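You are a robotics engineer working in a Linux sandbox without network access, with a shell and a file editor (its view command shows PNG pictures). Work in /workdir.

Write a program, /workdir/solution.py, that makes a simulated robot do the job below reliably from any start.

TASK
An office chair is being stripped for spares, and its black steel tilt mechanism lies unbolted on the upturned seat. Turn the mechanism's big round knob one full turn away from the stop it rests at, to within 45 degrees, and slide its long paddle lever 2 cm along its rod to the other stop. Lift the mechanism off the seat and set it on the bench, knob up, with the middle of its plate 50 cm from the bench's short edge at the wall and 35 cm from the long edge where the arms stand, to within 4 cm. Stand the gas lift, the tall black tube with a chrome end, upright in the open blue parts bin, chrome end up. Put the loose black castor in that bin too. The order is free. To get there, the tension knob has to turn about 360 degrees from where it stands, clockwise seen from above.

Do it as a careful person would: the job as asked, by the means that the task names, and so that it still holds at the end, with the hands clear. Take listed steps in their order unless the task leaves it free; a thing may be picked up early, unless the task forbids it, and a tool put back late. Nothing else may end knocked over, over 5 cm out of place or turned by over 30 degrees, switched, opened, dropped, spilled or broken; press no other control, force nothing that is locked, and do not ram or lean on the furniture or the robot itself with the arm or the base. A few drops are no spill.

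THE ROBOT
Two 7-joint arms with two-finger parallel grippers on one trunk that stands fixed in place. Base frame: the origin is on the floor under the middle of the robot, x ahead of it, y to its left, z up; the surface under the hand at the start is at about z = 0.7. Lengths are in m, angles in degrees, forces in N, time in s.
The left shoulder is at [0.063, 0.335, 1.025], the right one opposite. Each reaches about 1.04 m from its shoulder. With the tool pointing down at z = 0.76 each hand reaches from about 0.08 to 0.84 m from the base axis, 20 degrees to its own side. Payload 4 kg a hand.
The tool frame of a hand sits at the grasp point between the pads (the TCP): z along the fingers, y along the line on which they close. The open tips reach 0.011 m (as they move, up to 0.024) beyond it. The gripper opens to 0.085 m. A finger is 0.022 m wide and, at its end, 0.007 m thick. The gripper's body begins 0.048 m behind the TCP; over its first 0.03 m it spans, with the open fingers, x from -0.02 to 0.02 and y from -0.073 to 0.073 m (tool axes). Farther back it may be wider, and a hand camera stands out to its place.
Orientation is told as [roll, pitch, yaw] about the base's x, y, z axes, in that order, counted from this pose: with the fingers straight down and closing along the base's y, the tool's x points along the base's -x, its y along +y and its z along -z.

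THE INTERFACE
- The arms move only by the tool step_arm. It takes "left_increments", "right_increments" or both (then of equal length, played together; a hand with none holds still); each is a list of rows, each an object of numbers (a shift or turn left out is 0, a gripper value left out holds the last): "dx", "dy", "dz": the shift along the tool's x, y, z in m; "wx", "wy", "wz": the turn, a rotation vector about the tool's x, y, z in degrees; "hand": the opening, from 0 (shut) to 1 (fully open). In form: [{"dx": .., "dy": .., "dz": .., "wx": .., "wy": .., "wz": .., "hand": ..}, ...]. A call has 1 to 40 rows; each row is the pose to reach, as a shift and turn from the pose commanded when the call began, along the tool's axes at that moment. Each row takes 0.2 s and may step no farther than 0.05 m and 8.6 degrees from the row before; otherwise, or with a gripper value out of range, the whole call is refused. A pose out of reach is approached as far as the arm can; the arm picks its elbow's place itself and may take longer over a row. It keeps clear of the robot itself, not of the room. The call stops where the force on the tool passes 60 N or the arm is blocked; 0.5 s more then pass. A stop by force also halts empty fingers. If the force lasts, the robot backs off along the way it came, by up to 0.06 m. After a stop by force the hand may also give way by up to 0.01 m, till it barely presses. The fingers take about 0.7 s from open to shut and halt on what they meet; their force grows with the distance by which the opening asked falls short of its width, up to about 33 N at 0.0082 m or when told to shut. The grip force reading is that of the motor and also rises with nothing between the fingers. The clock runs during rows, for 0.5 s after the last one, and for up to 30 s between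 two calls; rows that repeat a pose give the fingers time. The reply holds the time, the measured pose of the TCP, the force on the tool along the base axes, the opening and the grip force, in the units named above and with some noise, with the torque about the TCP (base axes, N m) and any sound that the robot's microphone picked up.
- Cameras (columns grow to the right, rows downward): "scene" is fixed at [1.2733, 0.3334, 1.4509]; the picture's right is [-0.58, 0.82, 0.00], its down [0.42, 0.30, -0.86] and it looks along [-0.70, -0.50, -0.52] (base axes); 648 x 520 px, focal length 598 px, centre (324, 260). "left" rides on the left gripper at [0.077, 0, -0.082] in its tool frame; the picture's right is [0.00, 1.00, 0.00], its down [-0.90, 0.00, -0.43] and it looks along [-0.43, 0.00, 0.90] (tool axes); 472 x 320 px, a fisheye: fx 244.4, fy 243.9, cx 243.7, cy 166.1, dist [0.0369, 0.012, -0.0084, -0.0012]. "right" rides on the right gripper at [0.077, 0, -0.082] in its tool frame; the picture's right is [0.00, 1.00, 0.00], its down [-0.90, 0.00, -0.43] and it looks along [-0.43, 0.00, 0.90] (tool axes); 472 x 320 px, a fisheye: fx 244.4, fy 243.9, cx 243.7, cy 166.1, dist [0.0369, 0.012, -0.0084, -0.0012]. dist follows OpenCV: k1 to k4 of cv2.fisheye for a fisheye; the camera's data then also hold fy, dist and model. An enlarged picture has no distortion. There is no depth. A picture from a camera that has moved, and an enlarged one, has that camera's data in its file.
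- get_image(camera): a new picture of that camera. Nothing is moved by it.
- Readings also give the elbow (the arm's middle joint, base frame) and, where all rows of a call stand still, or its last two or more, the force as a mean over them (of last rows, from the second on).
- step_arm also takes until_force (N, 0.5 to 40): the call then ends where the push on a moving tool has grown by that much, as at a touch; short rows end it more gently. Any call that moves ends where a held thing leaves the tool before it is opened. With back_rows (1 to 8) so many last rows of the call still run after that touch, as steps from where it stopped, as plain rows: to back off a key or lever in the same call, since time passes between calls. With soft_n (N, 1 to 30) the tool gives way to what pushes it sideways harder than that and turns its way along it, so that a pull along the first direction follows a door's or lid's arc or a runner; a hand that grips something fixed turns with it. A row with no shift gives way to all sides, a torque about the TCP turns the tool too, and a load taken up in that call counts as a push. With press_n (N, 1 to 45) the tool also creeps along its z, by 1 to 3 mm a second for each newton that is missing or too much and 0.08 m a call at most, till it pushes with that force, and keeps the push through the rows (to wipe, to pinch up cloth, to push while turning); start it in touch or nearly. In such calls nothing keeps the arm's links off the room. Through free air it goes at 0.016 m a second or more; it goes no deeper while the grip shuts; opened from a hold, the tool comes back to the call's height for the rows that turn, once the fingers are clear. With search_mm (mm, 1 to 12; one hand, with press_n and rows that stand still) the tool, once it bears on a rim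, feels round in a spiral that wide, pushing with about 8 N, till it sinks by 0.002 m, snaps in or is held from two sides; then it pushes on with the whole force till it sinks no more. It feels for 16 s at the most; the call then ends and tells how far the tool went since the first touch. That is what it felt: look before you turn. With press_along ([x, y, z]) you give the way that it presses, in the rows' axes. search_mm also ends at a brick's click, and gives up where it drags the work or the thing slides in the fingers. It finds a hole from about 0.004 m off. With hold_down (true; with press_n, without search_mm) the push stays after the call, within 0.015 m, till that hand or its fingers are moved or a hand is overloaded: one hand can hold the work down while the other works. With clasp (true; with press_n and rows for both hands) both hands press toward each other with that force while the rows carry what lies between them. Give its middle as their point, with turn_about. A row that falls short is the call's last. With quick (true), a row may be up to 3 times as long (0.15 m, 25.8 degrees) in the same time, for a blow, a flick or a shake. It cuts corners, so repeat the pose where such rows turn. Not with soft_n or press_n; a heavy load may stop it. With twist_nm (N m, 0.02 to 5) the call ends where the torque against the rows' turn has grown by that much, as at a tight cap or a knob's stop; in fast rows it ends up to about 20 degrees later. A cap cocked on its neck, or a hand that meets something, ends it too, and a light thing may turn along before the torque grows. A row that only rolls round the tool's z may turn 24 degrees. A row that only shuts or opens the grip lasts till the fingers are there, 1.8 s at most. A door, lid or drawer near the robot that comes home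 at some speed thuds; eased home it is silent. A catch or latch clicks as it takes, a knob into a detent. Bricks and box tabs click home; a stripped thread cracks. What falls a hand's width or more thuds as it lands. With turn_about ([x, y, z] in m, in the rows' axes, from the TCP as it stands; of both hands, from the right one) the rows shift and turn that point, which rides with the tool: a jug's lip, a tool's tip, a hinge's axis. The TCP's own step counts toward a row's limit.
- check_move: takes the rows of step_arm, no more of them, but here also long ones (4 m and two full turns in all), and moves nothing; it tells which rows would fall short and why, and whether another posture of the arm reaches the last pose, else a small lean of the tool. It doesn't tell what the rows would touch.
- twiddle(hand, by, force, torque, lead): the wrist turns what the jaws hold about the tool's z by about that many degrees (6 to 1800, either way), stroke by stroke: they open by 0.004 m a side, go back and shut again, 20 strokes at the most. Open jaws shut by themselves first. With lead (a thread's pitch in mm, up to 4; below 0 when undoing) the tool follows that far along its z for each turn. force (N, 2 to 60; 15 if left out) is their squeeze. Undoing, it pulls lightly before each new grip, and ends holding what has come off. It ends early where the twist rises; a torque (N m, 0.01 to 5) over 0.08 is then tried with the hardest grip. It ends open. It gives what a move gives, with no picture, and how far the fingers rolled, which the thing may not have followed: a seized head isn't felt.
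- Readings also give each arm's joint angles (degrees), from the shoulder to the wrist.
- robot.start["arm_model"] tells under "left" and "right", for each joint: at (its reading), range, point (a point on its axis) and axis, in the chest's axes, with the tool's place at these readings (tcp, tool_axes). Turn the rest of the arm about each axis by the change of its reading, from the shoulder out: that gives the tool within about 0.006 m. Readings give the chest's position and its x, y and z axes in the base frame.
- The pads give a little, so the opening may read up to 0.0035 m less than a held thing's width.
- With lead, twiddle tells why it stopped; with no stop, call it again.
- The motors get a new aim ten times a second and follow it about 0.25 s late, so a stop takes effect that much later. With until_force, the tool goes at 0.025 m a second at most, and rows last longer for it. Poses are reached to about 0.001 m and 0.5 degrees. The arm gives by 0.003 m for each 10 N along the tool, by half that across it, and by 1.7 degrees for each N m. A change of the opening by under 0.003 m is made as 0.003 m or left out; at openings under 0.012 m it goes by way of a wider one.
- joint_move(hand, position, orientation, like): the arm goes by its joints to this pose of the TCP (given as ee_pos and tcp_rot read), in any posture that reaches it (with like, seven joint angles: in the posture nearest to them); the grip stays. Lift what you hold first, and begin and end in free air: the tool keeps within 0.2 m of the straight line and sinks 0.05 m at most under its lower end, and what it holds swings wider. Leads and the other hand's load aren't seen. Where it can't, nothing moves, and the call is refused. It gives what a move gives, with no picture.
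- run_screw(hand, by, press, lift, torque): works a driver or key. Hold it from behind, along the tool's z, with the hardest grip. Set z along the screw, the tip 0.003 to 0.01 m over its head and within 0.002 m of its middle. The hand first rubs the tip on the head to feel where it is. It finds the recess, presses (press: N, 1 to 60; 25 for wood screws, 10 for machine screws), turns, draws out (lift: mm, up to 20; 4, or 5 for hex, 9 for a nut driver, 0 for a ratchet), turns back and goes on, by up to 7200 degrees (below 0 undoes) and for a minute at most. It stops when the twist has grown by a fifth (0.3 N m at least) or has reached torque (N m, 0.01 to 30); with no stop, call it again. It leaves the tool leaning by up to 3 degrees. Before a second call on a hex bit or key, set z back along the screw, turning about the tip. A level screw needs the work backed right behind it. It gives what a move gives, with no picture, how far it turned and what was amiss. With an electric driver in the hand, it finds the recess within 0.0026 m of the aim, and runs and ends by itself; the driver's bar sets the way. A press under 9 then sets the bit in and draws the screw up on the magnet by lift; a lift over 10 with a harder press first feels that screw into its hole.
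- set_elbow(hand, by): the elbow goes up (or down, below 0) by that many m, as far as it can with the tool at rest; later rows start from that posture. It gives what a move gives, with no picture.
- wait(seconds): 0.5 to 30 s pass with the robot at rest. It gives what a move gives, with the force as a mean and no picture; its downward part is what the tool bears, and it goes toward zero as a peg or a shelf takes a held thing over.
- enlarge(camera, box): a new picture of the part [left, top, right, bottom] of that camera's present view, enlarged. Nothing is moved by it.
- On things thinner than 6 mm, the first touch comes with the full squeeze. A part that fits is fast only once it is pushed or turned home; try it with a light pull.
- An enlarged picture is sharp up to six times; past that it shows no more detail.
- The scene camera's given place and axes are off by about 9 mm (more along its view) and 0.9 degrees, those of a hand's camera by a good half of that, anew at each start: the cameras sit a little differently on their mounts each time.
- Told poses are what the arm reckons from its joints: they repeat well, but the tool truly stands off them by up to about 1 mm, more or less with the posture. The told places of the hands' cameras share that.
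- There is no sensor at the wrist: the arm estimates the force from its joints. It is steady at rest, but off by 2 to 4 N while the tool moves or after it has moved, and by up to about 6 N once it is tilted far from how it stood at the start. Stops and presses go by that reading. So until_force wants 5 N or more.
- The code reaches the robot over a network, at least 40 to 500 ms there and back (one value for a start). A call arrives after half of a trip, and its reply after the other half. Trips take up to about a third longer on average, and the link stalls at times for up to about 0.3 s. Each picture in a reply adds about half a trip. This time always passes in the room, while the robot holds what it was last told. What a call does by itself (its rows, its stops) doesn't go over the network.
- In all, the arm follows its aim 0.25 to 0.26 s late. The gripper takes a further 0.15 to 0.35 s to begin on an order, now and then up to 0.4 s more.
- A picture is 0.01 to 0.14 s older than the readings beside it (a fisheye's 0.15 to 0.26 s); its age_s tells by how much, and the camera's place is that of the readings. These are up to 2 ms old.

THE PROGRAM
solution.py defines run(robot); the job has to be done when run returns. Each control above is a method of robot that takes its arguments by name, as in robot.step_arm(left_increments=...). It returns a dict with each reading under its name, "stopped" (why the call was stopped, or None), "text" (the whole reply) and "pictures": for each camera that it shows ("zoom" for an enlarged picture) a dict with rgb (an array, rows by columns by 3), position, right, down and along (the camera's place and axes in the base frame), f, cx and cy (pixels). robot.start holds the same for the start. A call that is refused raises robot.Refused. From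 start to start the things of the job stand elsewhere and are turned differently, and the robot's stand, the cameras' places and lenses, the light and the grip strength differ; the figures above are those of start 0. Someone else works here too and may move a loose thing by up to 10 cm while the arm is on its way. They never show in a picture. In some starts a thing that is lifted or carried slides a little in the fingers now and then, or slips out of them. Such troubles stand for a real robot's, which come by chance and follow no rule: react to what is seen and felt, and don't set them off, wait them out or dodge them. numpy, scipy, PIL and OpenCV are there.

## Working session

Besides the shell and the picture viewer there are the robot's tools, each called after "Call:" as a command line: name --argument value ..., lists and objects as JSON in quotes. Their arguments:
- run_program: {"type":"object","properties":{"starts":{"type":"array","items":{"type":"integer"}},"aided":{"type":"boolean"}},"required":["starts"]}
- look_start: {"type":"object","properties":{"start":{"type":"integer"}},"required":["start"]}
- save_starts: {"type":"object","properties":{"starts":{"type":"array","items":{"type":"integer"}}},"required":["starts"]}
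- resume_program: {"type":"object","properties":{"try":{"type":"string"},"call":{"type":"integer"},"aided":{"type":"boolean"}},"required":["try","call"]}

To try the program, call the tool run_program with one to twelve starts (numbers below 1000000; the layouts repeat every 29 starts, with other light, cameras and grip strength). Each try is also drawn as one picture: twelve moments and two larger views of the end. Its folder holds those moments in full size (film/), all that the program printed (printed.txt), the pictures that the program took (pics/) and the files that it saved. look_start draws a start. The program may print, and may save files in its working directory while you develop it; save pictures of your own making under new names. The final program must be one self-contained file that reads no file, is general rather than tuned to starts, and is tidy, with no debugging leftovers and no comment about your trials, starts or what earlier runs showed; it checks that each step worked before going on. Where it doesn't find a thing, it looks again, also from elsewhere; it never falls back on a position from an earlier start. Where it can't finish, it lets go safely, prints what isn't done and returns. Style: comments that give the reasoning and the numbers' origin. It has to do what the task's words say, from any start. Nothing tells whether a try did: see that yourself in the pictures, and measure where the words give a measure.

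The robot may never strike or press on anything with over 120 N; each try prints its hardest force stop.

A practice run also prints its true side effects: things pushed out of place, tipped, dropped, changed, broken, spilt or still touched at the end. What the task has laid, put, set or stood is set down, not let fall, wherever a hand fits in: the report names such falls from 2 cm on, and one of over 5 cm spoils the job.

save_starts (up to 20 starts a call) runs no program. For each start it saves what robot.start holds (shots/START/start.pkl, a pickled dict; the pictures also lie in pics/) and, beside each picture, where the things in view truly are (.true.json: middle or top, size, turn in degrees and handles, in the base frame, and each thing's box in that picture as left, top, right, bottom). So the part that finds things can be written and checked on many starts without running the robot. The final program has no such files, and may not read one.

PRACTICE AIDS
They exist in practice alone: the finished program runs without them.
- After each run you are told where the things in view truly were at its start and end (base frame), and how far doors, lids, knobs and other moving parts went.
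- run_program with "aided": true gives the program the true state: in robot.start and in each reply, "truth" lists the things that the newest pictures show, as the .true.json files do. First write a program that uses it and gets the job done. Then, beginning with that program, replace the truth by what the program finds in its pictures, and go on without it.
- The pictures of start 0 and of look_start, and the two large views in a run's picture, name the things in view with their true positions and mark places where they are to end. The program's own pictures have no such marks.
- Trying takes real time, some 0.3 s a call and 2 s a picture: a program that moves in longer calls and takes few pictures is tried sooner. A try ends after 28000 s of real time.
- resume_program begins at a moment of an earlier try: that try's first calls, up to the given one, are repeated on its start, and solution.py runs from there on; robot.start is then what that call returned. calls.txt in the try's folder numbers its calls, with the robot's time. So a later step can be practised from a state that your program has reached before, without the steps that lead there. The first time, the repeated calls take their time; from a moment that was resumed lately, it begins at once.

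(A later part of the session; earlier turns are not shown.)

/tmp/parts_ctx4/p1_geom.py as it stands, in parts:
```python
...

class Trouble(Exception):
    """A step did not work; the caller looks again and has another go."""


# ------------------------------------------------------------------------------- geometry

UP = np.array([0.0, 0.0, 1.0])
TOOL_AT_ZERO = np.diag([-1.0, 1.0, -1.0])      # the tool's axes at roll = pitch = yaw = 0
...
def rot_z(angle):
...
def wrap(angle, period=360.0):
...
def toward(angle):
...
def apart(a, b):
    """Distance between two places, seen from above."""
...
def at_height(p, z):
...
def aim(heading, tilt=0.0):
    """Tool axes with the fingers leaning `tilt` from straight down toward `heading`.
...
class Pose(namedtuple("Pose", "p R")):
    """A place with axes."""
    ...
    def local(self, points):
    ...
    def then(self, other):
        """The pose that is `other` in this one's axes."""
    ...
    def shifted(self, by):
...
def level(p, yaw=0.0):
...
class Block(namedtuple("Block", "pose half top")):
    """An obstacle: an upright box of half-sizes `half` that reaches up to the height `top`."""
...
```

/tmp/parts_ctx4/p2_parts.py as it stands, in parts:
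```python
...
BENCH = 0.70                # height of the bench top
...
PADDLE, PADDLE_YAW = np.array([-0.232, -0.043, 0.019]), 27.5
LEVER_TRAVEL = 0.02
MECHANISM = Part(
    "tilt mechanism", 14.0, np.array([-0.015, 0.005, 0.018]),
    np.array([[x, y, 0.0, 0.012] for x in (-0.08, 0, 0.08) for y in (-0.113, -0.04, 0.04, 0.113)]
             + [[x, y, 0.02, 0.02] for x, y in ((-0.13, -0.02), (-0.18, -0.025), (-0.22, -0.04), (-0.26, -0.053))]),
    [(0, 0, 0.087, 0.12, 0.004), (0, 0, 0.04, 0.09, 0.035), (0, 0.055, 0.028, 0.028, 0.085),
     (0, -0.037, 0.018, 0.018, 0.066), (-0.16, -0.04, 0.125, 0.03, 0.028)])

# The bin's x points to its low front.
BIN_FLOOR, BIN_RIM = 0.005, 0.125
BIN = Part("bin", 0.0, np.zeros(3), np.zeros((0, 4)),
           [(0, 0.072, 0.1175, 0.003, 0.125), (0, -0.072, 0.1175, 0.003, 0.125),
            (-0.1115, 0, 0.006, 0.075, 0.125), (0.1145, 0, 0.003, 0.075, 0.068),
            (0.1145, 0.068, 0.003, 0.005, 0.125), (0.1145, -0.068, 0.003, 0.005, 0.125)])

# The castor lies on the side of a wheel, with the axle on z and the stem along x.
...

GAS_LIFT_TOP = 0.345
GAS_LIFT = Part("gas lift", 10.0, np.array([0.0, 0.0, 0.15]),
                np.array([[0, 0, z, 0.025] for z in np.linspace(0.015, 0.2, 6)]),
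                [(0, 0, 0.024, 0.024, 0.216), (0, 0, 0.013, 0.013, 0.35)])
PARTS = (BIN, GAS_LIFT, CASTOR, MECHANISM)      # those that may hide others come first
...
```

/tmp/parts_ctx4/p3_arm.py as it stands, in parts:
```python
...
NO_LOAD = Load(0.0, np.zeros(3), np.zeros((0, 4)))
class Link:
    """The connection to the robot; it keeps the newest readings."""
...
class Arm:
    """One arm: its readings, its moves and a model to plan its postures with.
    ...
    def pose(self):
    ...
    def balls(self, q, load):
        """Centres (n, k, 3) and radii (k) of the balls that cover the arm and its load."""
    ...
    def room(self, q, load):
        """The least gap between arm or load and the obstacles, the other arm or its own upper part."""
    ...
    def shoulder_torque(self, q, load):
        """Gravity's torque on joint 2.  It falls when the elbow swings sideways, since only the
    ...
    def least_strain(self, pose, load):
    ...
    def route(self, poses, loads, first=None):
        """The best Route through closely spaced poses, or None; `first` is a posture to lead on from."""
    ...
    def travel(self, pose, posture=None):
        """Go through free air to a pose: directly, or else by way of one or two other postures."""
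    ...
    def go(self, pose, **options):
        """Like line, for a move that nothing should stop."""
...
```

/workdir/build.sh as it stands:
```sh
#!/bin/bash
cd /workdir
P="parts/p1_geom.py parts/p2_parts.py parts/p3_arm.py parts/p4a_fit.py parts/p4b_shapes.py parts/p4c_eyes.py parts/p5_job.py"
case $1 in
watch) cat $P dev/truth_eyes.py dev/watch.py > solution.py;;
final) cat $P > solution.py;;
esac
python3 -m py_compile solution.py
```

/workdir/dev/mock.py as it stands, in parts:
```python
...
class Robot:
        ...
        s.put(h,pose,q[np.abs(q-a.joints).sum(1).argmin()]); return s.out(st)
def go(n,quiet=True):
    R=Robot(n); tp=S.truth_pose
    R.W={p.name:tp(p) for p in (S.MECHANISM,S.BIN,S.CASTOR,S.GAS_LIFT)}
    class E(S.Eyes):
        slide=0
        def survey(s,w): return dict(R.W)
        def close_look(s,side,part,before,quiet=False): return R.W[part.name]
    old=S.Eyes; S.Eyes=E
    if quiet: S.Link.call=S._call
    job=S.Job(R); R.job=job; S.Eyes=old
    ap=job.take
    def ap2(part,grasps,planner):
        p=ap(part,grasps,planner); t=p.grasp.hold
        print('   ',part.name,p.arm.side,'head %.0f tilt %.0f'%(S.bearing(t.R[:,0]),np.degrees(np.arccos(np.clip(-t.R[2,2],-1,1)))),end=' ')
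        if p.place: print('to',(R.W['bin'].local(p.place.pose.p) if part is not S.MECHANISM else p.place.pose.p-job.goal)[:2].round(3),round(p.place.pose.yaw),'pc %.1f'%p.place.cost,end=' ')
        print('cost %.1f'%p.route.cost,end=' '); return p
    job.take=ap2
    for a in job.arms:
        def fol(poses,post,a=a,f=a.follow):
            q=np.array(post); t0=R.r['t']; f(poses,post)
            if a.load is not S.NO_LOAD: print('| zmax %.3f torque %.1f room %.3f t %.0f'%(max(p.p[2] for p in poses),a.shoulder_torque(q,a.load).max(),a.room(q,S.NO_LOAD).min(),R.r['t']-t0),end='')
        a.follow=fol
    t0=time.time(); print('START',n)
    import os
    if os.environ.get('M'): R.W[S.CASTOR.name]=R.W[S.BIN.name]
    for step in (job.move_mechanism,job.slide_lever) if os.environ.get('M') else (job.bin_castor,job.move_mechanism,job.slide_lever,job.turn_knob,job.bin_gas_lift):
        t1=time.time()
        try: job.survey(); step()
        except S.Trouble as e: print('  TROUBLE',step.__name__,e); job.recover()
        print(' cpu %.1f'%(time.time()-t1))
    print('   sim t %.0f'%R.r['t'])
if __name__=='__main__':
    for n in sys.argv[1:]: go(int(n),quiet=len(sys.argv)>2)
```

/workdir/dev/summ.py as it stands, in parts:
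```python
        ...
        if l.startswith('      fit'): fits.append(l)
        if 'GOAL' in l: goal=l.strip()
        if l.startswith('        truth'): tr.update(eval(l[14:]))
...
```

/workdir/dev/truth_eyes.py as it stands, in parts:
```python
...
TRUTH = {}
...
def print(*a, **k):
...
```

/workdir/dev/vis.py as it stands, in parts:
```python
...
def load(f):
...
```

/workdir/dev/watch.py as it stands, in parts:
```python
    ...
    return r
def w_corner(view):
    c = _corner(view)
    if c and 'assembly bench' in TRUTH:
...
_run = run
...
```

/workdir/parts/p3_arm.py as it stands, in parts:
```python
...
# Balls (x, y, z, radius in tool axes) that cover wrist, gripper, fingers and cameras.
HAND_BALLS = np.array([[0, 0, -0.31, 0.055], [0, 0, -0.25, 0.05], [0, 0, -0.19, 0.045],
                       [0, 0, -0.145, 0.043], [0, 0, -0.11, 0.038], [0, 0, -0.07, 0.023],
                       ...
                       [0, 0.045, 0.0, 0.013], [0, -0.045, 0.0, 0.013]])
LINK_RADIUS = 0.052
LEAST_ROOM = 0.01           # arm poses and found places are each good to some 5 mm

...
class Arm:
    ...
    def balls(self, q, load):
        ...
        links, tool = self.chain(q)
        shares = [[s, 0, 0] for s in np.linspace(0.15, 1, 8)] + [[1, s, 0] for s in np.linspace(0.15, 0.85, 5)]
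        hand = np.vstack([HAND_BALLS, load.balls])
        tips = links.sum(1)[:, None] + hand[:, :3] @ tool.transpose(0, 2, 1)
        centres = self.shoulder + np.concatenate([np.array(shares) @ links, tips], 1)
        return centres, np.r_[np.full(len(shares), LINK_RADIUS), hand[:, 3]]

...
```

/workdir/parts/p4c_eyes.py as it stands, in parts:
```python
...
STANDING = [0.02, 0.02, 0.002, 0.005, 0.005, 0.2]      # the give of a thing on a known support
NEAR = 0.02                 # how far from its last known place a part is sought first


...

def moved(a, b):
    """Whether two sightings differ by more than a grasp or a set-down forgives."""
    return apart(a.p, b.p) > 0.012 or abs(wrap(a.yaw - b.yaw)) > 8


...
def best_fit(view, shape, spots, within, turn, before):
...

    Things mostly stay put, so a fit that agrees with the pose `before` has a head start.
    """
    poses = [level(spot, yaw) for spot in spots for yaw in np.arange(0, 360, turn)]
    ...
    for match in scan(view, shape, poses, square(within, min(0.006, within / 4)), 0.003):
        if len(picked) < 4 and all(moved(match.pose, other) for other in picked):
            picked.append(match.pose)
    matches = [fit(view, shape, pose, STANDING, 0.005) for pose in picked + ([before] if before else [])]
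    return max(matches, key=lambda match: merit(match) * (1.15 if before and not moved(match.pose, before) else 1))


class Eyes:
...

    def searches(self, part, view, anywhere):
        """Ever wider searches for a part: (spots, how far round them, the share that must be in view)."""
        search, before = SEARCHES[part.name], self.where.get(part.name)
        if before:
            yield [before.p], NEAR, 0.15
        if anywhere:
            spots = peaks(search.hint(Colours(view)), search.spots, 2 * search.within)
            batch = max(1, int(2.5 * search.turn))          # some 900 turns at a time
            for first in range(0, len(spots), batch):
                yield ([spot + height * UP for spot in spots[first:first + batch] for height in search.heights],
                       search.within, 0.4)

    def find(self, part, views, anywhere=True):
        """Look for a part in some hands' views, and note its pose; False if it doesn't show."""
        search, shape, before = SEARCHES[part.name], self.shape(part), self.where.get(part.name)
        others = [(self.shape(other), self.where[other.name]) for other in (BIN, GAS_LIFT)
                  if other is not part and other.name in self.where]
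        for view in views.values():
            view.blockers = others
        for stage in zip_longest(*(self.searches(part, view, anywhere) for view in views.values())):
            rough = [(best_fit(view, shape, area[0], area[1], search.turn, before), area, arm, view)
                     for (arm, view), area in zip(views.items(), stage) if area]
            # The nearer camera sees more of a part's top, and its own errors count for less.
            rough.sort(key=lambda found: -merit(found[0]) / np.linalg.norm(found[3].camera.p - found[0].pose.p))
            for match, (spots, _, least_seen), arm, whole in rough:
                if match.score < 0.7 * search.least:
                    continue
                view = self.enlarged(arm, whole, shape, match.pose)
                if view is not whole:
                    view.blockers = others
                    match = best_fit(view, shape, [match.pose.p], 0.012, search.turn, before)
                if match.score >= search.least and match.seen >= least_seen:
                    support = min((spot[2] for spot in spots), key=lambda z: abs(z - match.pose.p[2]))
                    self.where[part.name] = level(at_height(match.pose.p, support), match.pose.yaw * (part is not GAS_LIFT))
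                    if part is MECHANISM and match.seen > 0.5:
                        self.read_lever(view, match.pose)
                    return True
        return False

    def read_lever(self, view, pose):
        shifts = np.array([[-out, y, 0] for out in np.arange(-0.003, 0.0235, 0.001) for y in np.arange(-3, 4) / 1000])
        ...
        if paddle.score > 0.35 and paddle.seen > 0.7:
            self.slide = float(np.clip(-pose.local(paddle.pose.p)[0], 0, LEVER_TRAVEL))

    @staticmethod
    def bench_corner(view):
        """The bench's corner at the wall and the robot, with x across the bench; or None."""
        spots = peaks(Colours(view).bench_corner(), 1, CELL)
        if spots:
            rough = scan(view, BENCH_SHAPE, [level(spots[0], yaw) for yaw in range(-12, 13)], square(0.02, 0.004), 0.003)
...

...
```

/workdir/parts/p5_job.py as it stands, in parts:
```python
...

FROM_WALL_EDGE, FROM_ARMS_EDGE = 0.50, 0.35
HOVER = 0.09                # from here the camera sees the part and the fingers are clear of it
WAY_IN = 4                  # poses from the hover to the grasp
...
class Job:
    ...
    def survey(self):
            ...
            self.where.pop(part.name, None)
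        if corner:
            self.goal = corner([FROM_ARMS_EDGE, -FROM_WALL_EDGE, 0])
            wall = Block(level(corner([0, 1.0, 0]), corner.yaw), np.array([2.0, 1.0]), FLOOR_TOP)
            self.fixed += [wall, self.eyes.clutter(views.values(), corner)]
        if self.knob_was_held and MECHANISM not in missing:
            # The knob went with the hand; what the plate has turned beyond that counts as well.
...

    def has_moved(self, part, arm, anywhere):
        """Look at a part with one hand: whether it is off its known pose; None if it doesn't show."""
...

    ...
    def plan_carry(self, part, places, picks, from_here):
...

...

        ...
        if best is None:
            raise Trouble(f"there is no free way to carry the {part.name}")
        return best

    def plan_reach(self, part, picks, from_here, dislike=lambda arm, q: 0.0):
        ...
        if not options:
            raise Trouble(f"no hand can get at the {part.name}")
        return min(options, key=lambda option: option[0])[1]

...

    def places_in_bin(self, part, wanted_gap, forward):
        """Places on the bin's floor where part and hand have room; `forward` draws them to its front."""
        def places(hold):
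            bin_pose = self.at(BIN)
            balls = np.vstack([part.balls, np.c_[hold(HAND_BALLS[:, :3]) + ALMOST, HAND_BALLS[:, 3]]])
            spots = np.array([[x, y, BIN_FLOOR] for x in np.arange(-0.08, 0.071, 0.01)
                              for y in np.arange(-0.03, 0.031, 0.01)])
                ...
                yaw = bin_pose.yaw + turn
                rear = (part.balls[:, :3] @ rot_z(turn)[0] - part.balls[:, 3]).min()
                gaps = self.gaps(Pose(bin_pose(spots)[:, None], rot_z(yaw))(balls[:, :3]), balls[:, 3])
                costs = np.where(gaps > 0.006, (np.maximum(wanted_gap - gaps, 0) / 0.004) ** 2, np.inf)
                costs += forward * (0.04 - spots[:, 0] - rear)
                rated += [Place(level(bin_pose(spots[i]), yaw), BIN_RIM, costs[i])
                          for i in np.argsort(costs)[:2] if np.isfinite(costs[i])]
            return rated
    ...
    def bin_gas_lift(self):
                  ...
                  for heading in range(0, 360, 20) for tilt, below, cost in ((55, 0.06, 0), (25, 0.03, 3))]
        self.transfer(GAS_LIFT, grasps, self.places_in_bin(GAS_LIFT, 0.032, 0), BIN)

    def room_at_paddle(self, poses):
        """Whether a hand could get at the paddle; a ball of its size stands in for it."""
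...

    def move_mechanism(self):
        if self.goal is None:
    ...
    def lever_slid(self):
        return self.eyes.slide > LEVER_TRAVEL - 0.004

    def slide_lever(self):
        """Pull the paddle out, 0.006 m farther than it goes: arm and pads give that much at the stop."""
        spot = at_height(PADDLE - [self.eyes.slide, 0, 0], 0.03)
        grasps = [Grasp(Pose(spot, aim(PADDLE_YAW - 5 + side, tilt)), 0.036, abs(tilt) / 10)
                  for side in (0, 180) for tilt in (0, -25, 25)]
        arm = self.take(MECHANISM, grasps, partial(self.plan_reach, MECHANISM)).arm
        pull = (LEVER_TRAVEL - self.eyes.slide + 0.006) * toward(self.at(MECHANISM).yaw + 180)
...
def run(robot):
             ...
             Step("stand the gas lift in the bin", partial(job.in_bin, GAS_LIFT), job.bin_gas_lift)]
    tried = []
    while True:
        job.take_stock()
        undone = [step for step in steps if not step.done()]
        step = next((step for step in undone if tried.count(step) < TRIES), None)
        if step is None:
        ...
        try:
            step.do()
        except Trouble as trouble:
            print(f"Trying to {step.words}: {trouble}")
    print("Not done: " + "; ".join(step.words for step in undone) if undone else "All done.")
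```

View /tmp/m.png

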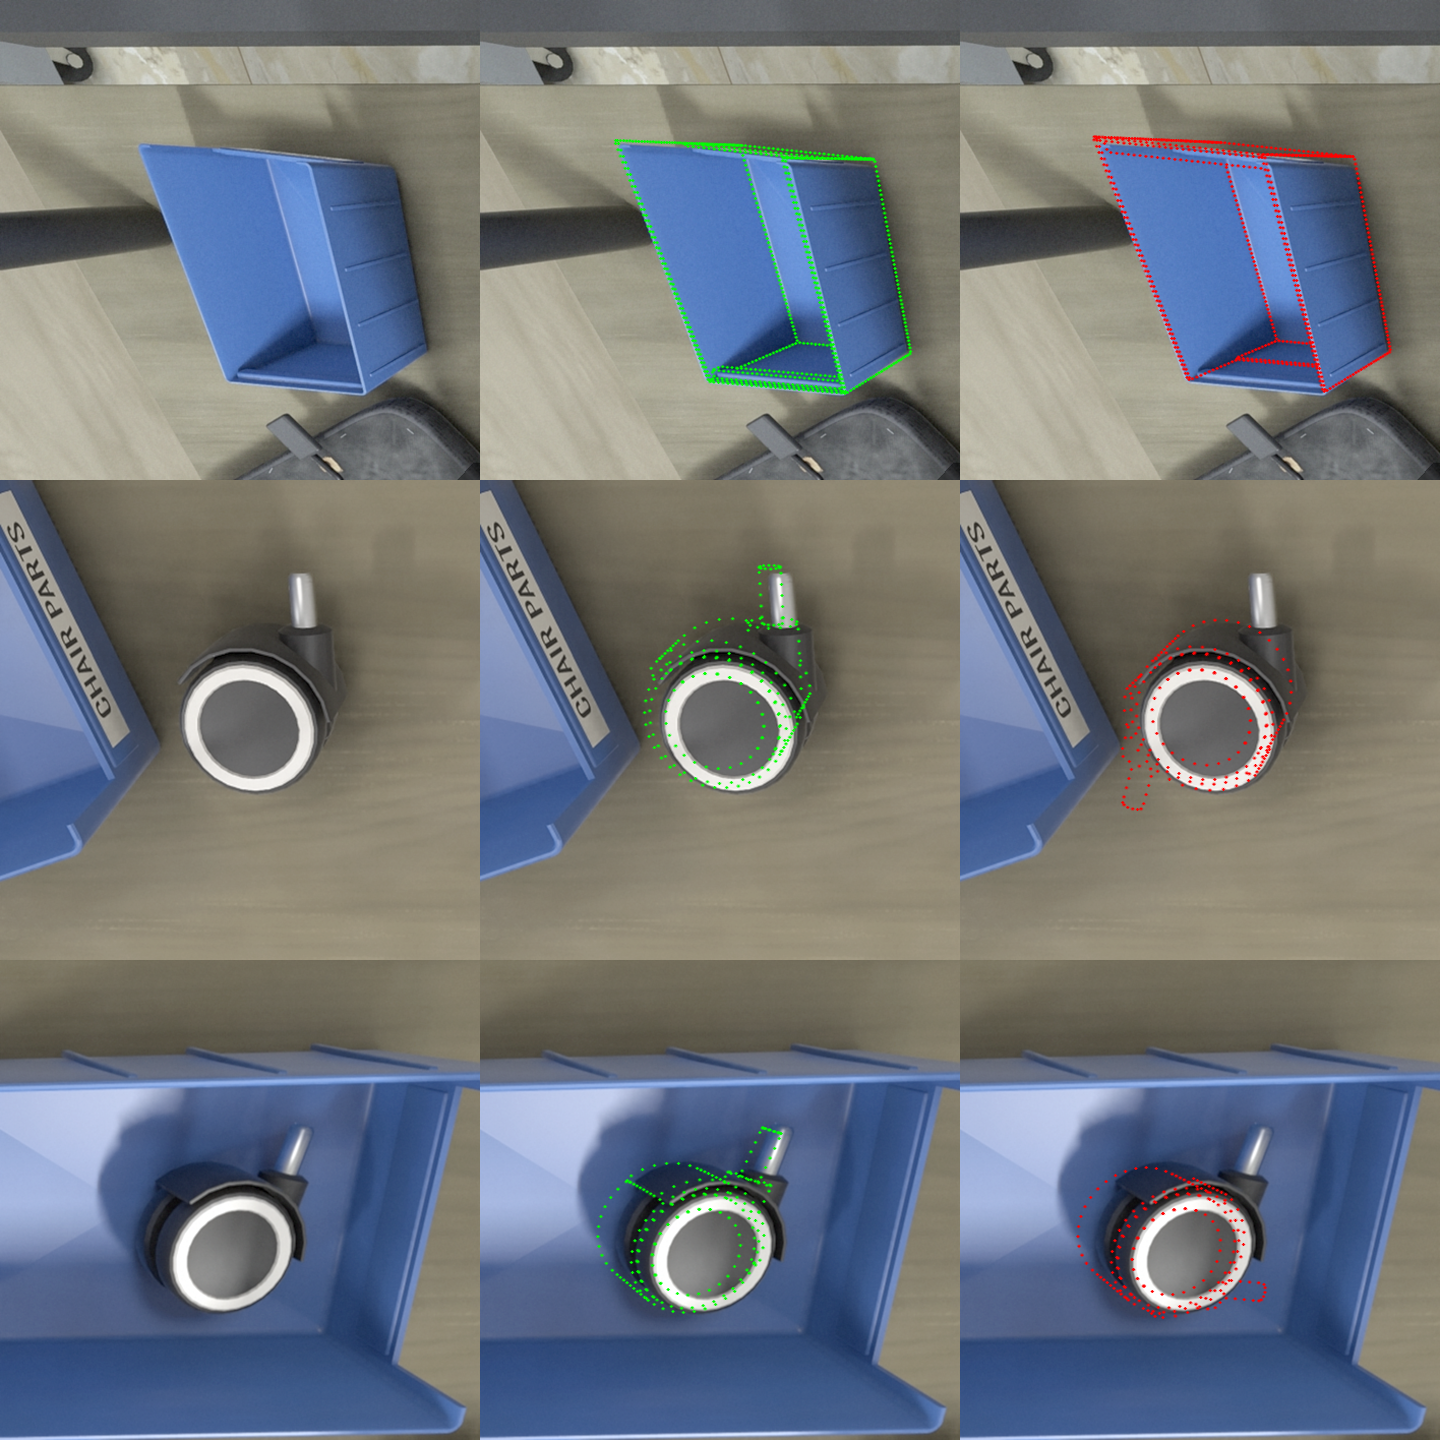

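```bash
cd /workdir && python3 - <<'EOF'
def edit(p,*pairs):
    s=open(p).read()
    for a,b in pairs:
        assert s.count(a)==1,(s.count(a),a)
        s=s.replace(a,b)
    open(p,'w').write(s)
edit('parts/p2_parts.py',
('''# The bin's x points to its low front.
''','''# The bin's x points to its low front.  From some sides that looks much like its back with the
# lip, so both ends are given the room that the back needs.
'''),
('''           [(0, 0.072, 0.1175, 0.003, 0.125), (0, -0.072, 0.1175, 0.003, 0.125),
            (-0.1115, 0, 0.006, 0.075, 0.125), (0.1145, 0, 0.003, 0.075, 0.068),
            (0.1145, 0.068, 0.003, 0.005, 0.125), (0.1145, -0.068, 0.003, 0.005, 0.125)])
''','''           [(0, 0.072, 0.1175, 0.003, BIN_RIM), (0, -0.072, 0.1175, 0.003, BIN_RIM),
            (0.1115, 0, 0.006, 0.075, BIN_RIM), (-0.1115, 0, 0.006, 0.075, BIN_RIM)])
'''),
('''GAS_LIFT_TOP = 0.345
''','''# A light touch topples the gas lift or presses its valve: its blocks are 0.01 m oversize.
GAS_LIFT_TOP = 0.345
'''),
("[(0, 0, 0.024, 0.024, 0.216), (0, 0, 0.013, 0.013, 0.35)]","[(0, 0, 0.034, 0.034, 0.226), (0, 0, 0.023, 0.023, 0.361)]"))
edit('parts/p3_arm.py',
('''LINK_RADIUS = 0.052
''','''# Balls along upper arm and forearm (shares of each, radius); the elbow's two housings lie side by side.
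LINK_RADIUS = 0.052
LINK_BALLS = np.array([[s, 0, LINK_RADIUS] for s in np.linspace(0.15, 0.76, 6)]
                      + [[0.88, 0, 0.062], [1, 0, 0.072], [1, 0.15, 0.062]]
                      + [[1, s, LINK_RADIUS] for s in np.linspace(0.33, 0.85, 4)])
'''),
("HAND_BALLS = np.array([[0, 0, -0.31, 0.055],","HAND_BALLS = np.array([[0, 0, -0.31, 0.06],"),
('''        shares = [[s, 0, 0] for s in np.linspace(0.15, 1, 8)] + [[1, s, 0] for s in np.linspace(0.15, 0.85, 5)]
''',''),
("np.concatenate([np.array(shares) @ links, tips], 1)","np.concatenate([LINK_BALLS[:, :2] @ links[:, :2], tips], 1)"),
("np.r_[np.full(len(shares), LINK_RADIUS), hand[:, 3]]","np.r_[LINK_BALLS[:, 2], hand[:, 3]]"))
edit('parts/p4c_eyes.py',
('''NEAR = 0.02                 # how far from its last known place a part is sought first
''',''),
('''    Things mostly stay put, so a fit that agrees with the pose `before` has a head start.
''','''    Things mostly stay put, so the pose `before` is tried too, and wins a near tie.
'''),
('''        if len(picked) < 4 and all(moved(match.pose, other) for other in picked):
''','''        if len(picked) < 8 and all(moved(match.pose, other, turn=20) for other in picked):
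'''),
("(1.15 if before","(1.03 if before"),
('''def moved(a, b):''','''def moved(a, b, turn=8):'''),
("abs(wrap(a.yaw - b.yaw)) > 8","abs(wrap(a.yaw - b.yaw)) > turn"))
s=open('parts/p4c_eyes.py').read()
a=s.index('    def searches(self'); b=s.index('    def read_lever')
s=s[:a]+'''    def searches(self, part, view, anywhere):
        """Where to search for a part, the likeliest first, as (spots, how far round them).

        Even where it was last seen, a part has to beat the other spots: half of its edges may
        well fit there after someone has shifted it.
        """
        search, before = SEARCHES[part.name], self.where.get(part.name)
        if not anywhere:
            return [(before.p + square(0.08, 0.08), 0.042)]
        spots = [spot + height * UP for spot in peaks(search.hint(Colours(view)), search.spots, 2 * search.within)
                 for height in search.heights]
        spots = [before.p] + spots if before else spots
        batch = 5 * search.turn             # some 1800 poses at a time
        return [(spots[first:first + batch], search.within) for first in range(0, len(spots), batch)]

    def find(self, part, views, anywhere=True):
        """Look for a part, anywhere or within 0.12 m of its place, and note its pose; False if it doesn't show."""
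        search, shape, before = SEARCHES[part.name], self.shape(part), self.where.get(part.name)
        others = [(self.shape(other), self.where[other.name]) for other in (BIN, GAS_LIFT)
                  if other is not part and other.name in self.where]
        for view in views.values():
            view.blockers = others
        for stage in zip_longest(*(self.searches(part, view, anywhere) for view in views.values())):
            rough = [(best_fit(view, shape, *area, search.turn, before), area[0], arm, view)
                     for (arm, view), area in zip(views.items(), stage) if area]
            # The nearer camera sees more of a part's top, and its own errors count for less.
            rough.sort(key=lambda found: -merit(found[0]) / np.linalg.norm(found[3].camera.p - found[0].pose.p))
            for match, spots, arm, whole in rough:
                if match.score < 0.7 * search.least:
                    continue
                view = self.enlarged(arm, whole, shape, match.pose)
                if view is not whole:
                    view.blockers = others
                    match = best_fit(view, shape, [match.pose.p], 0.012, search.turn, before)
                if match.score >= search.least and match.seen >= (0.4 if anywhere else 0.15):
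                    support = min((spot[2] for spot in spots), key=lambda z: abs(z - match.pose.p[2]))
                    self.where[part.name] = level(at_height(match.pose.p, support), match.pose.yaw * (part is not GAS_LIFT))
                    if part is MECHANISM and match.seen > 0.5:
                        self.read_lever(view, match.pose)
                    return True
        return False

'''+s[b:]
open('parts/p4c_eyes.py','w').write(s)
edit('parts/p4c_eyes.py',
('''            self.slide = float(np.clip(-pose.local(paddle.pose.p)[0], 0, LEVER_TRAVEL))
''','''            out = -pose.local(paddle.pose.p)[0]
            # The reading is good to about 0.005 m, and the lever is most likely at one of its stops.
            self.slide = 0.0 if out < 0.007 else LEVER_TRAVEL if out > LEVER_TRAVEL - 0.007 else out
'''),
('''    def bench_corner(view):
        """The bench's corner at the wall and the robot, with x across the bench; or None."""
        spots = peaks(Colours(view).bench_corner(), 1, CELL)
''','''    def bench_corner(view, near=None):
        """The bench's corner at the wall and the robot, with x across the bench; or None."""
        spots = [near.p] if near else peaks(Colours(view).bench_corner(), 1, CELL)
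'''))
edit('parts/p1_geom.py',
('''class Trouble(Exception):
    """A step did not work; the caller looks again and has another go."""
''','''class Trouble(Exception):
    """A step did not work; the caller looks again and has another go."""


class NoWay(Trouble):
    """A step can't be planned as things stand; after another step it may be."""
'''))
edit('parts/p5_job.py',
('raise Trouble(f"there is no free way to carry','raise NoWay(f"there is no free way to carry'),
('raise Trouble(f"no hand can get at','raise NoWay(f"no hand can get at'),
('''        if corner:
            self.goal = corner([FROM_ARMS_EDGE, -FROM_WALL_EDGE, 0])
            wall = Block(level(corner([0, 1.0, 0]), corner.yaw), np.array([2.0, 1.0]), FLOOR_TOP)
            self.fixed += [wall, self.eyes.clutter(views.values(), corner)]
''','''        if corner:
            self.learn_bench(corner, views.values())
'''),
('''    def has_moved(self''','''    def learn_bench(self, corner, views):
        """Note wall, clutter and goal.  Seen aslant the corner may be 0.02 m off, hence a look from above it."""
        wall = Block(level(corner([0, 1.0, 0]), corner.yaw), np.array([2.0, 1.0]), FLOOR_TOP)
        self.fixed += [wall, self.eyes.clutter(views, corner)]
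        self.goal = corner(GOAL)
        self.left.travel(Pose(corner([0.06, -0.2, 0.33]), TOOL_AT_ZERO))
        closer = self.eyes.bench_corner(self.eyes.views([self.left])[self.left], near=corner)
        self.goal = (closer or corner)(GOAL)
        self.park(self.left)

    def has_moved(self'''),
('FROM_WALL_EDGE, FROM_ARMS_EDGE = 0.50, 0.35\n','GOAL = [0.35, -0.50, 0.0]    # for the mechanism, from the bench\'s corner: the task\'s two measures\n'),
('''    def places_in_bin(self, part, wanted_gap, forward):
        """Places on the bin's floor where part and hand have room; `forward` draws them to its front."""
''','''    def places_in_bin(self, part, wanted_gap, thrift):
        """Places on the bin's floor where part and hand have room; `thrift` draws them to its ends."""
'''),
("np.arange(-0.08, 0.071, 0.01)","np.arange(-0.07, 0.071, 0.01)"),
('''                rear = (part.balls[:, :3] @ rot_z(turn)[0] - part.balls[:, 3]).min()
''','''                along = spots[:, :1] + part.balls[:, :3] @ rot_z(turn)[0]
                left_free = np.maximum((along - part.balls[:, 3]).min(1), -(along + part.balls[:, 3]).max(1))
'''),
("costs += forward * (0.04 - spots[:, 0] - rear)","costs += thrift * (0.04 - left_free)"),
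("for i in np.argsort(costs)[:2] if","for i in np.argsort(costs)[:3] if"),
("self.places_in_bin(GAS_LIFT, 0.032, 0)","self.places_in_bin(GAS_LIFT, 0.032, 0)"),
)
s=open('parts/p5_job.py').read()
a=s.index('    def room_at_paddle'); b=s.index('    def move_mechanism')
s=s[:a]+'''    def paddle_grasps(self):
        """The jaws take the paddle's two edges, with their tips 0.01 m under it."""
        spot = at_height(PADDLE - [self.eyes.slide, 0, 0], 0.03)
        return [Grasp(Pose(spot, aim(PADDLE_YAW - 5 + side, tilt)), 0.036, abs(tilt) / 10)
                for side in (0, 180) for tilt in (0, -25, 25)]

    def paddle_strain(self, pose):
        """How hard it would be to get at the paddle and pull it, with the mechanism at a pose."""
        if self.lever_slid():
            return 0.0
        self.in_hand, pull = MECHANISM, level([-LEVER_TRAVEL, 0, 0])
        strain = min(max(arm.least_strain(tool, NO_LOAD) for tool in (
            hover_over(pose.then(grasp.hold)), pose.then(grasp.hold), pose.then(pull).then(grasp.hold)))
            for arm in self.arms for grasp in self.paddle_grasps())
        self.in_hand = None
        return strain

    def places_for_mechanism(self):
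        """Places at the goal and, for the heavy lift off the seat, also stops on the way to it."""
        places = []
        for yaw in range(-30, 91, 10):
            # The pull on the lever will draw the plate along by some 0.004 m.
            goal = level(self.goal + 0.004 * toward(yaw), yaw)
            cost = self.paddle_strain(goal) / 4
            if np.isfinite(cost):
                places += [Place(goal.shifted([x, y, 0]), LANDING, cost + 150 * np.hypot(x, y))
                           for x, y in ((0, 0), (0, -0.012), (0.012, 0), (0, 0.012), (-0.012, 0))]
            if self.at(MECHANISM).p[2] > BENCH + 0.02:
                places += [Place(goal.shifted([x, y, 0]), LANDING, 8)
                           for x in (-0.08, -0.04, 0, 0.04, 0.08) for y in (-0.04, -0.08, -0.12, -0.16)]
        gaps = self.part_gaps(MECHANISM, [place.pose for place in places]) if places else []
        return [place._replace(cost=place.cost + (max(0.05 - gap, 0) / 0.015) ** 2)
                for place, gap in zip(places, gaps) if gap > 0.012]

    def mechanism_placed(self):
        """Of the 0.04 m allowed, 0.012 are left for the cameras' errors and 0.008 for the work on it."""
        if self.goal is None or MECHANISM.name not in self.where:
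            return False
        now = self.at(MECHANISM)
        return apart(now.p, self.goal) < (0.028 if self.lever_slid() else 0.02) and np.isfinite(self.paddle_strain(now))

'''+s[b:]
open('parts/p5_job.py','w').write(s)
edit('parts/p5_job.py',
('''        spot = at_height(PADDLE - [self.eyes.slide, 0, 0], 0.03)
        grasps = [Grasp(Pose(spot, aim(PADDLE_YAW - 5 + side, tilt)), 0.036, abs(tilt) / 10)
                  for side in (0, 180) for tilt in (0, -25, 25)]
        arm = self.take(MECHANISM, grasps, partial(''','''        arm = self.take(MECHANISM, self.paddle_grasps(), partial('''),
("return self.eyes.slide > LEVER_TRAVEL - 0.004","return self.eyes.slide >= LEVER_TRAVEL"),
('''    tried = []
''','''    tried, put_off = [], []
'''),
("if tried.count(step) < TRIES), None)","if tried.count(step) < TRIES and step not in put_off), None)"),
('''            step.do()
        except Trouble as trouble:
            print(f"Trying to {step.words}: {trouble}")
''','''            step.do()
            put_off = []
        except Trouble as trouble:
            print(f"Trying to {step.words}: {trouble}")
            # A new look may show a way, so a step is put off only from the second failure on.
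            put_off += [step] * (isinstance(trouble, NoWay) and tried.count(step) > 1)
'''))
edit('dev/watch.py',("def w_corner(view):\n    c = _corner(view)","def w_corner(view, near=None):\n    c = _corner(view, near)"))
s=open('dev/watch.py').read().replace("[FROM_ARMS_EDGE, -FROM_WALL_EDGE, 0]","GOAL"); open('dev/watch.py','w').write(s)
edit('dev/summ.py',("goal=l.strip()","goal+=l.strip()[6:]"))
s=open('dev/mock.py').read()
a=s.index('def go(')
s=s[:a]+'''def go(n,quiet=True):
    R=Robot(n); tp=S.truth_pose
    R.W={p.name:tp(p) for p in S.PARTS}; c=np.array(S.TRUTH['assembly bench']['top'])
    class E:
        slide=0
        def __init__(s,l,a): s.where={}
        def views(s,arms): return {a:None for a in arms}
        def find(s,part,views,anywhere=True):
            w=R.W[part.name]; s.where[part.name]=S.level(w.p,w.yaw*(part is not S.GAS_LIFT)); R.W[part.name]=s.where[part.name]; return True
        def bench_corner(s,v,near=None): return S.level(c+[-0.39,0.65,0])
        def clutter(s,v,corner): return Two([S.Block(S.level(c+[0.244,-0.391,0],-62),np.array([0.234,0.218]),0.759),S.Block(S.level(c+[-0.06,0.5,0]),np.array([0.03,0.175]),0.759)])
    class Two:
        top=0.759
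        def __init__(s,b): s.b=b
        def distance(s,p): return np.minimum(*[b.distance(p) for b in s.b])
    S.Eyes=E; S.Link.call=S._call; S.log=lambda *a,**k:None
    out=[f'START {n}']; S.print=lambda *a:out.append('   !! '+' '.join(map(str,a))) if a[0]!='All done.' else None
    if not hasattr(S.Job,'_take'): S.Job._take,S.Job._init,S.Arm._follow=S.Job.take,S.Job.__init__,S.Arm.follow
    def init(job,robot): R.job=job; S.Job._init(job,robot)
    def take(job,part,grasps,planner):
        p=S.Job._take(job,part,grasps,planner); t=p.grasp.hold
        o=f"{part.name[:3]} {p.arm.side[0]} t{np.degrees(np.arccos(np.clip(-t.R[2,2],-1,1))):.0f}"
        if p.place: o+=f" to {((R.W['bin'].local(p.place.pose.p) if part is not S.MECHANISM else p.place.pose.p-job.goal)[:2]*1000).round().astype(int)} {p.place.pose.yaw:.0f} pc{p.place.cost:.0f}"
        out.append(o+f' c{p.route.cost:.0f}'); return p
    def fol(a,poses,post):
        q=np.array(post); S.Arm._follow(a,poses,post)
        if a.load is not S.NO_LOAD and a.load.weight>12: out[-1]+=' z%.2f tq%.1f rm%.3f'%(max(p.p[2] for p in poses),a.shoulder_torque(q,a.load).max(),a.room(q,S.NO_LOAD).min())
    S.Job.__init__,S.Job.take,S.Arm.follow=init,take,fol
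    t0=time.time(); S._run(R)
    print(' | '.join(out),'cpu %.0f'%(time.time()-t0),flush=True)
if __name__=='__main__':
    for n in sys.argv[1:]: go(int(n))
'''
open('dev/mock.py','w').write(s)
EOF
./build.sh watch && cd /tmp && OMP_NUM_THREADS=1 /workdir/py dev/mock.py 18 22
```

```text
START 18 | cas l t0 to [-10  20] 172 pc6 c7 | til l t80 to [ 4 -1] -10 pc2 c15 z0.94 tq34.8 rm0.020 | til l t25 c5 | til l t0 c1 | gas r t55 to [60 20] -8 pc18 c4 cpu 45
START 22 | cas l t14 to [ 20 -20] 143 pc5 c8 | til r t55 to [-40 -76] 90 pc8 c5 z0.94 tq33.4 rm0.036 | til l t0 to [0 4] 90 pc1 c2 z0.88 tq29.1 rm0.072 | til r t0 c6 | til l t0 c0 | gas r t55 to [-60  20] 3 pc8 c4 cpu 32
```

```bash
cd /workdir && cat > dev/allmock.sh <<'EOF'
#!/bin/bash
cd /workdir; export OMP_NUM_THREADS=1
(./py dev/mock.py $(seq 0 2 28) > /tmp/m0.txt 2>&1 &  ./py dev/mock.py $(seq 1 2 28) > /tmp/m1.txt 2>&1; wait)
cat /tmp/m0.txt /tmp/m1.txt | sort -k2 -n | sed 's/START //; s/  */ /g'
EOF
chmod +x dev/allmock.sh; time dev/allmock.sh
```

```text
0 | cas r t0 to [10 20] 106 pc7 c6 | til r t80 to [1 4] 70 pc1 c6 z0.94 tq33.4 rm0.038 | til r t0 c5 | til l t0 c0 | gas r t55 to [-60 -20] 6 pc12 c4 cpu 33
1 | cas l t0 to [-10 20] -151 pc6 c8 | til r t74 to [ 83 -117] 50 pc8 c4 z0.94 tq32.9 rm0.041 | til l t30 to [1 4] 70 pc1 c2 z0.88 tq32.3 rm0.072 | til r t0 c5 | til l t0 c0 | gas r t55 to [60 20] 9 pc18 c4 cpu 36
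2 | cas l t0 to [ 10 -20] -108 pc6 c6 | til r t80 to [ 83 -158] 30 pc8 c20 z0.94 tq35.4 rm0.047 | til l t30 to [4 1] 10 pc1 c3 z0.88 tq32.7 rm0.067 | til l t0 c5 | til l t0 c1 | gas r t55 to [-60 -20] -8 pc18 c4 cpu 54
3 | cas r t14 to [ 10 -10] -103 pc6 c6 | til r t74 to [1 4] 70 pc1 c7 z0.94 tq33.4 rm0.028 | til r t0 c5 | til l t0 c0 | gas r t55 to [-60 -20] -3 pc15 c4 cpu 36
4 | cas r t14 to [-20 -10] -108 pc6 c7 | til r t80 to [ 2 -9] 60 pc3 c11 z0.94 tq34.3 rm0.029 | til r t0 c5 | til l t0 c0 | gas r t55 to [ 60 -10] -8 pc8 c4 cpu 56
5 | cas l t14 to [-20 20] 114 pc5 c6 | til r t65 to [-80 -76] 90 pc8 c7 z0.97 tq33.3 rm0.040 | til l t0 to [0 4] 90 pc1 c2 z0.88 tq31.9 rm0.072 | til l t0 c5 | til l t0 c0 | gas r t55 to [ 60 -20] -6 pc8 c4 cpu 44
6 | cas r t0 to [-10 20] -90 pc8 c8 | til r t55 to [1 4] 80 pc1 c6 z0.94 tq33.9 rm0.029 | til r t0 c5 | til l t0 c0 | gas r t55 to [ 60 -20] 10 pc13 c4 cpu 21
7 | cas l t0 to [ 10 -20] -147 pc6 c8 | til r t65 to [ 83 -117] 50 pc8 c5 z0.94 tq33.2 rm0.041 | til l t30 to [1 4] 70 pc1 c2 z0.88 tq32.3 rm0.072 | til l t0 c5 | til l t0 c0 | gas r t55 to [-60 -20] -7 pc18 c4 cpu 49
8 | cas l t14 to [-20 20] 153 pc5 c8 | til r t65 to [ 83 -117] 50 pc8 c5 z0.94 tq33.2 rm0.037 | til l t30 to [1 4] 70 pc1 c2 z0.88 tq32.3 rm0.072 | til l t0 c5 | til l t0 c0 | gas r t55 to [ 60 -20] -7 pc8 c4 cpu 32
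9 | cas r t14 to [ 20 -20] 31 pc5 c7 | til r t80 to [1 4] 80 pc1 c4 z0.94 tq32.7 rm0.041 | til r t0 c5 | til l t0 c0 | gas r t55 to [-60 20] -9 pc8 c4 cpu 29
10 | cas l t0 to [ 10 -20] 164 pc6 c8 | til r t65 to [-39 -76] 80 pc8 c6 z0.97 tq33.3 rm0.045 | til l t0 to [1 4] 80 pc1 c2 z0.88 tq31.6 rm0.072 | til l t0 c5 | til l t0 c0 | gas r t55 to [-60 -20] 4 pc18 c4 cpu 42
11 | cas r t0 to [10 20] 109 pc7 c6 | til r t74 to [ 2 -117] 60 pc8 c5 z0.97 tq32.9 rm0.066 | til l t0 to [1 4] 70 pc1 c2 z0.88 tq32.0 rm0.072 | til r t0 c5 | til l t0 c0 | gas r t55 to [-60 -20] 9 pc12 c4 cpu 32
12 | cas r t14 to [-10 -10] -86 pc7 c5 | til r t55 to [1 4] 70 pc1 c6 z0.94 tq33.8 rm0.060 | til l t0 c5 | til l t0 c0 | gas r t55 to [60 20] -6 pc16 c4 cpu 31
13 | cas l t14 to [20 10] -171 pc5 c8 | til r t65 to [-39 -76] 70 pc9 c10 z0.94 tq33.9 rm0.020 | til l t0 to [1 4] 70 pc1 c2 z0.88 tq31.4 rm0.072 | til l t0 c5 | til l t0 c0 | gas r t55 to [-60 10] 9 pc8 c3 cpu 39
14 | cas l t14 to [-20 -10] 171 pc6 c7 | til r t65 to [ 83 -117] 50 pc8 c5 z0.94 tq33.2 rm0.041 | til l t30 to [1 4] 70 pc1 c2 z0.88 tq32.3 rm0.072 | til l t0 c5 | til l t0 c0 | gas r t55 to [ 60 -20] -9 pc8 c4 cpu 27
15 | cas l t14 to [-20 10] 139 pc6 c6 | til r t55 to [-40 -76] 90 pc8 c6 z0.94 tq33.8 rm0.038 | til l t0 to [0 4] 90 pc1 c2 z0.88 tq29.1 rm0.072 | til l t0 c5 | til l t0 c0 | gas r t55 to [60 20] -1 pc9 c4 cpu 37
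16 | cas r t0 to [ 10 -20] -136 pc6 c7 | til r t65 to [-11 4] 70 pc3 c6 z0.94 tq33.9 rm0.031 | til l t0 c5 | til l t0 c0 | gas r t55 to [-60 -20] 4 pc18 c4 cpu 40
17 | cas r t0 to [ 20 -20] 109 pc8 c9 | til r t65 to [ 42 -77] 60 pc8 c7 z0.94 tq33.8 rm0.024 | til l t30 to [1 4] 70 pc1 c2 z0.88 tq31.4 rm0.072 | til l t0 c5 | til l t0 c0 | gas r t55 to [-60 -20] 9 pc8 c4 cpu 44
18 | cas l t0 to [-10 20] 172 pc6 c7 | til l t80 to [ 4 -1] -10 pc2 c15 z0.94 tq34.8 rm0.020 | til l t25 c5 | til l t0 c1 | gas r t55 to [60 20] -8 pc18 c4 cpu 40
19 | cas r t0 to [-10 20] -172 pc6 c7 | til r t80 to [1 4] 70 pc1 c14 z0.94 tq35.2 rm0.038 | til r t0 c6 | til l t0 c0 | gas r t55 to [60 20] 8 pc18 c4 cpu 41
20 | cas l t0 to [ 10 -20] 113 pc6 c7 | til r t65 to [ 83 -117] 50 pc8 c5 z0.94 tq33.2 rm0.037 | til l t30 to [1 4] 70 pc1 c2 z0.88 tq32.3 rm0.072 | til l t0 c5 | til l t0 c0 | gas r t55 to [-60 -20] -7 pc18 c4 cpu 30
21 | cas l t14 to [ 20 -20] 109 pc5 c6 | til r t55 to [ 42 -117] 60 pc8 c3 z0.94 tq32.6 rm0.059 | til l t0 to [1 4] 70 pc1 c2 z0.88 tq31.5 rm0.072 | til l t0 c5 | til l t0 c0 | gas r t55 to [-60 20] 9 pc8 c4 cpu 28
22 | cas l t14 to [ 20 -20] 143 pc5 c8 | til r t55 to [-40 -76] 90 pc8 c5 z0.94 tq33.4 rm0.036 | til l t0 to [0 4] 90 pc1 c2 z0.88 tq29.1 rm0.072 | til r t0 c6 | til l t0 c0 | gas r t55 to [-60 20] 3 pc8 c4 cpu 28
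23 | cas r t14 to [20 10] -108 pc6 c7 | til r t80 to [ 2 -9] 60 pc3 c11 z0.94 tq34.3 rm0.029 | til r t0 c5 | til l t0 c0 | gas r t55 to [-60 10] -8 pc8 c4 cpu 47
24 | cas l t14 to [-20 10] -179 pc5 c8 | til r t65 to [ 82 -117] 60 pc11 c10 z0.94 tq34.4 rm0.026 | til l t30 to [0 4] 90 pc1 c3 z0.88 tq32.4 rm0.072 | til l t0 c5 | til l t0 c0 | gas r t55 to [60 20] 1 pc8 c4 cpu 55
25 | cas r t14 to [-10 -10] -79 pc9 c7 | til r t65 to [0 4] 90 pc1 c8 z0.99 tq33.9 rm0.040 | til l t0 c5 | til l t0 c0 | gas r t55 to [60 20] 1 pc16 c4 cpu 39
26 | cas l t0 to [-10 20] 177 pc6 c7 | til r t55 to [ 2 -157] 60 pc8 c4 z0.94 tq32.3 rm0.047 | til l t0 to [1 4] 70 pc1 c2 z0.88 tq29.1 rm0.072 | til l t0 c5 | til l t0 c0 | gas r t55 to [60 20] -3 pc18 c4 cpu 30
27 | cas l t14 to [20 10] 169 pc6 c6 | til r t74 to [ 42 -117] 60 pc8 c7 z0.94 tq33.4 rm0.031 | til l t30 to [1 4] 70 pc1 c2 z0.88 tq31.3 rm0.072 | til l t0 c5 | til l t0 c0 | gas r t55 to [-60 10] 9 pc8 c4 cpu 32
28 | cas l t0 to [-10 20] -100 pc6 c6 | til r t55 to [ -80 -116] 90 pc9 c3 z0.94 tq33.0 rm0.056 | til l t0 to [0 4] 90 pc1 c2 z0.88 tq29.1 rm0.072 | til l t0 c5 | til l t0 c0 | gas r t55 to [60 20] -0 pc18 c4 cpu 32
real	9m11.687s
user	17m59.690s
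sys	0m0.668s
```

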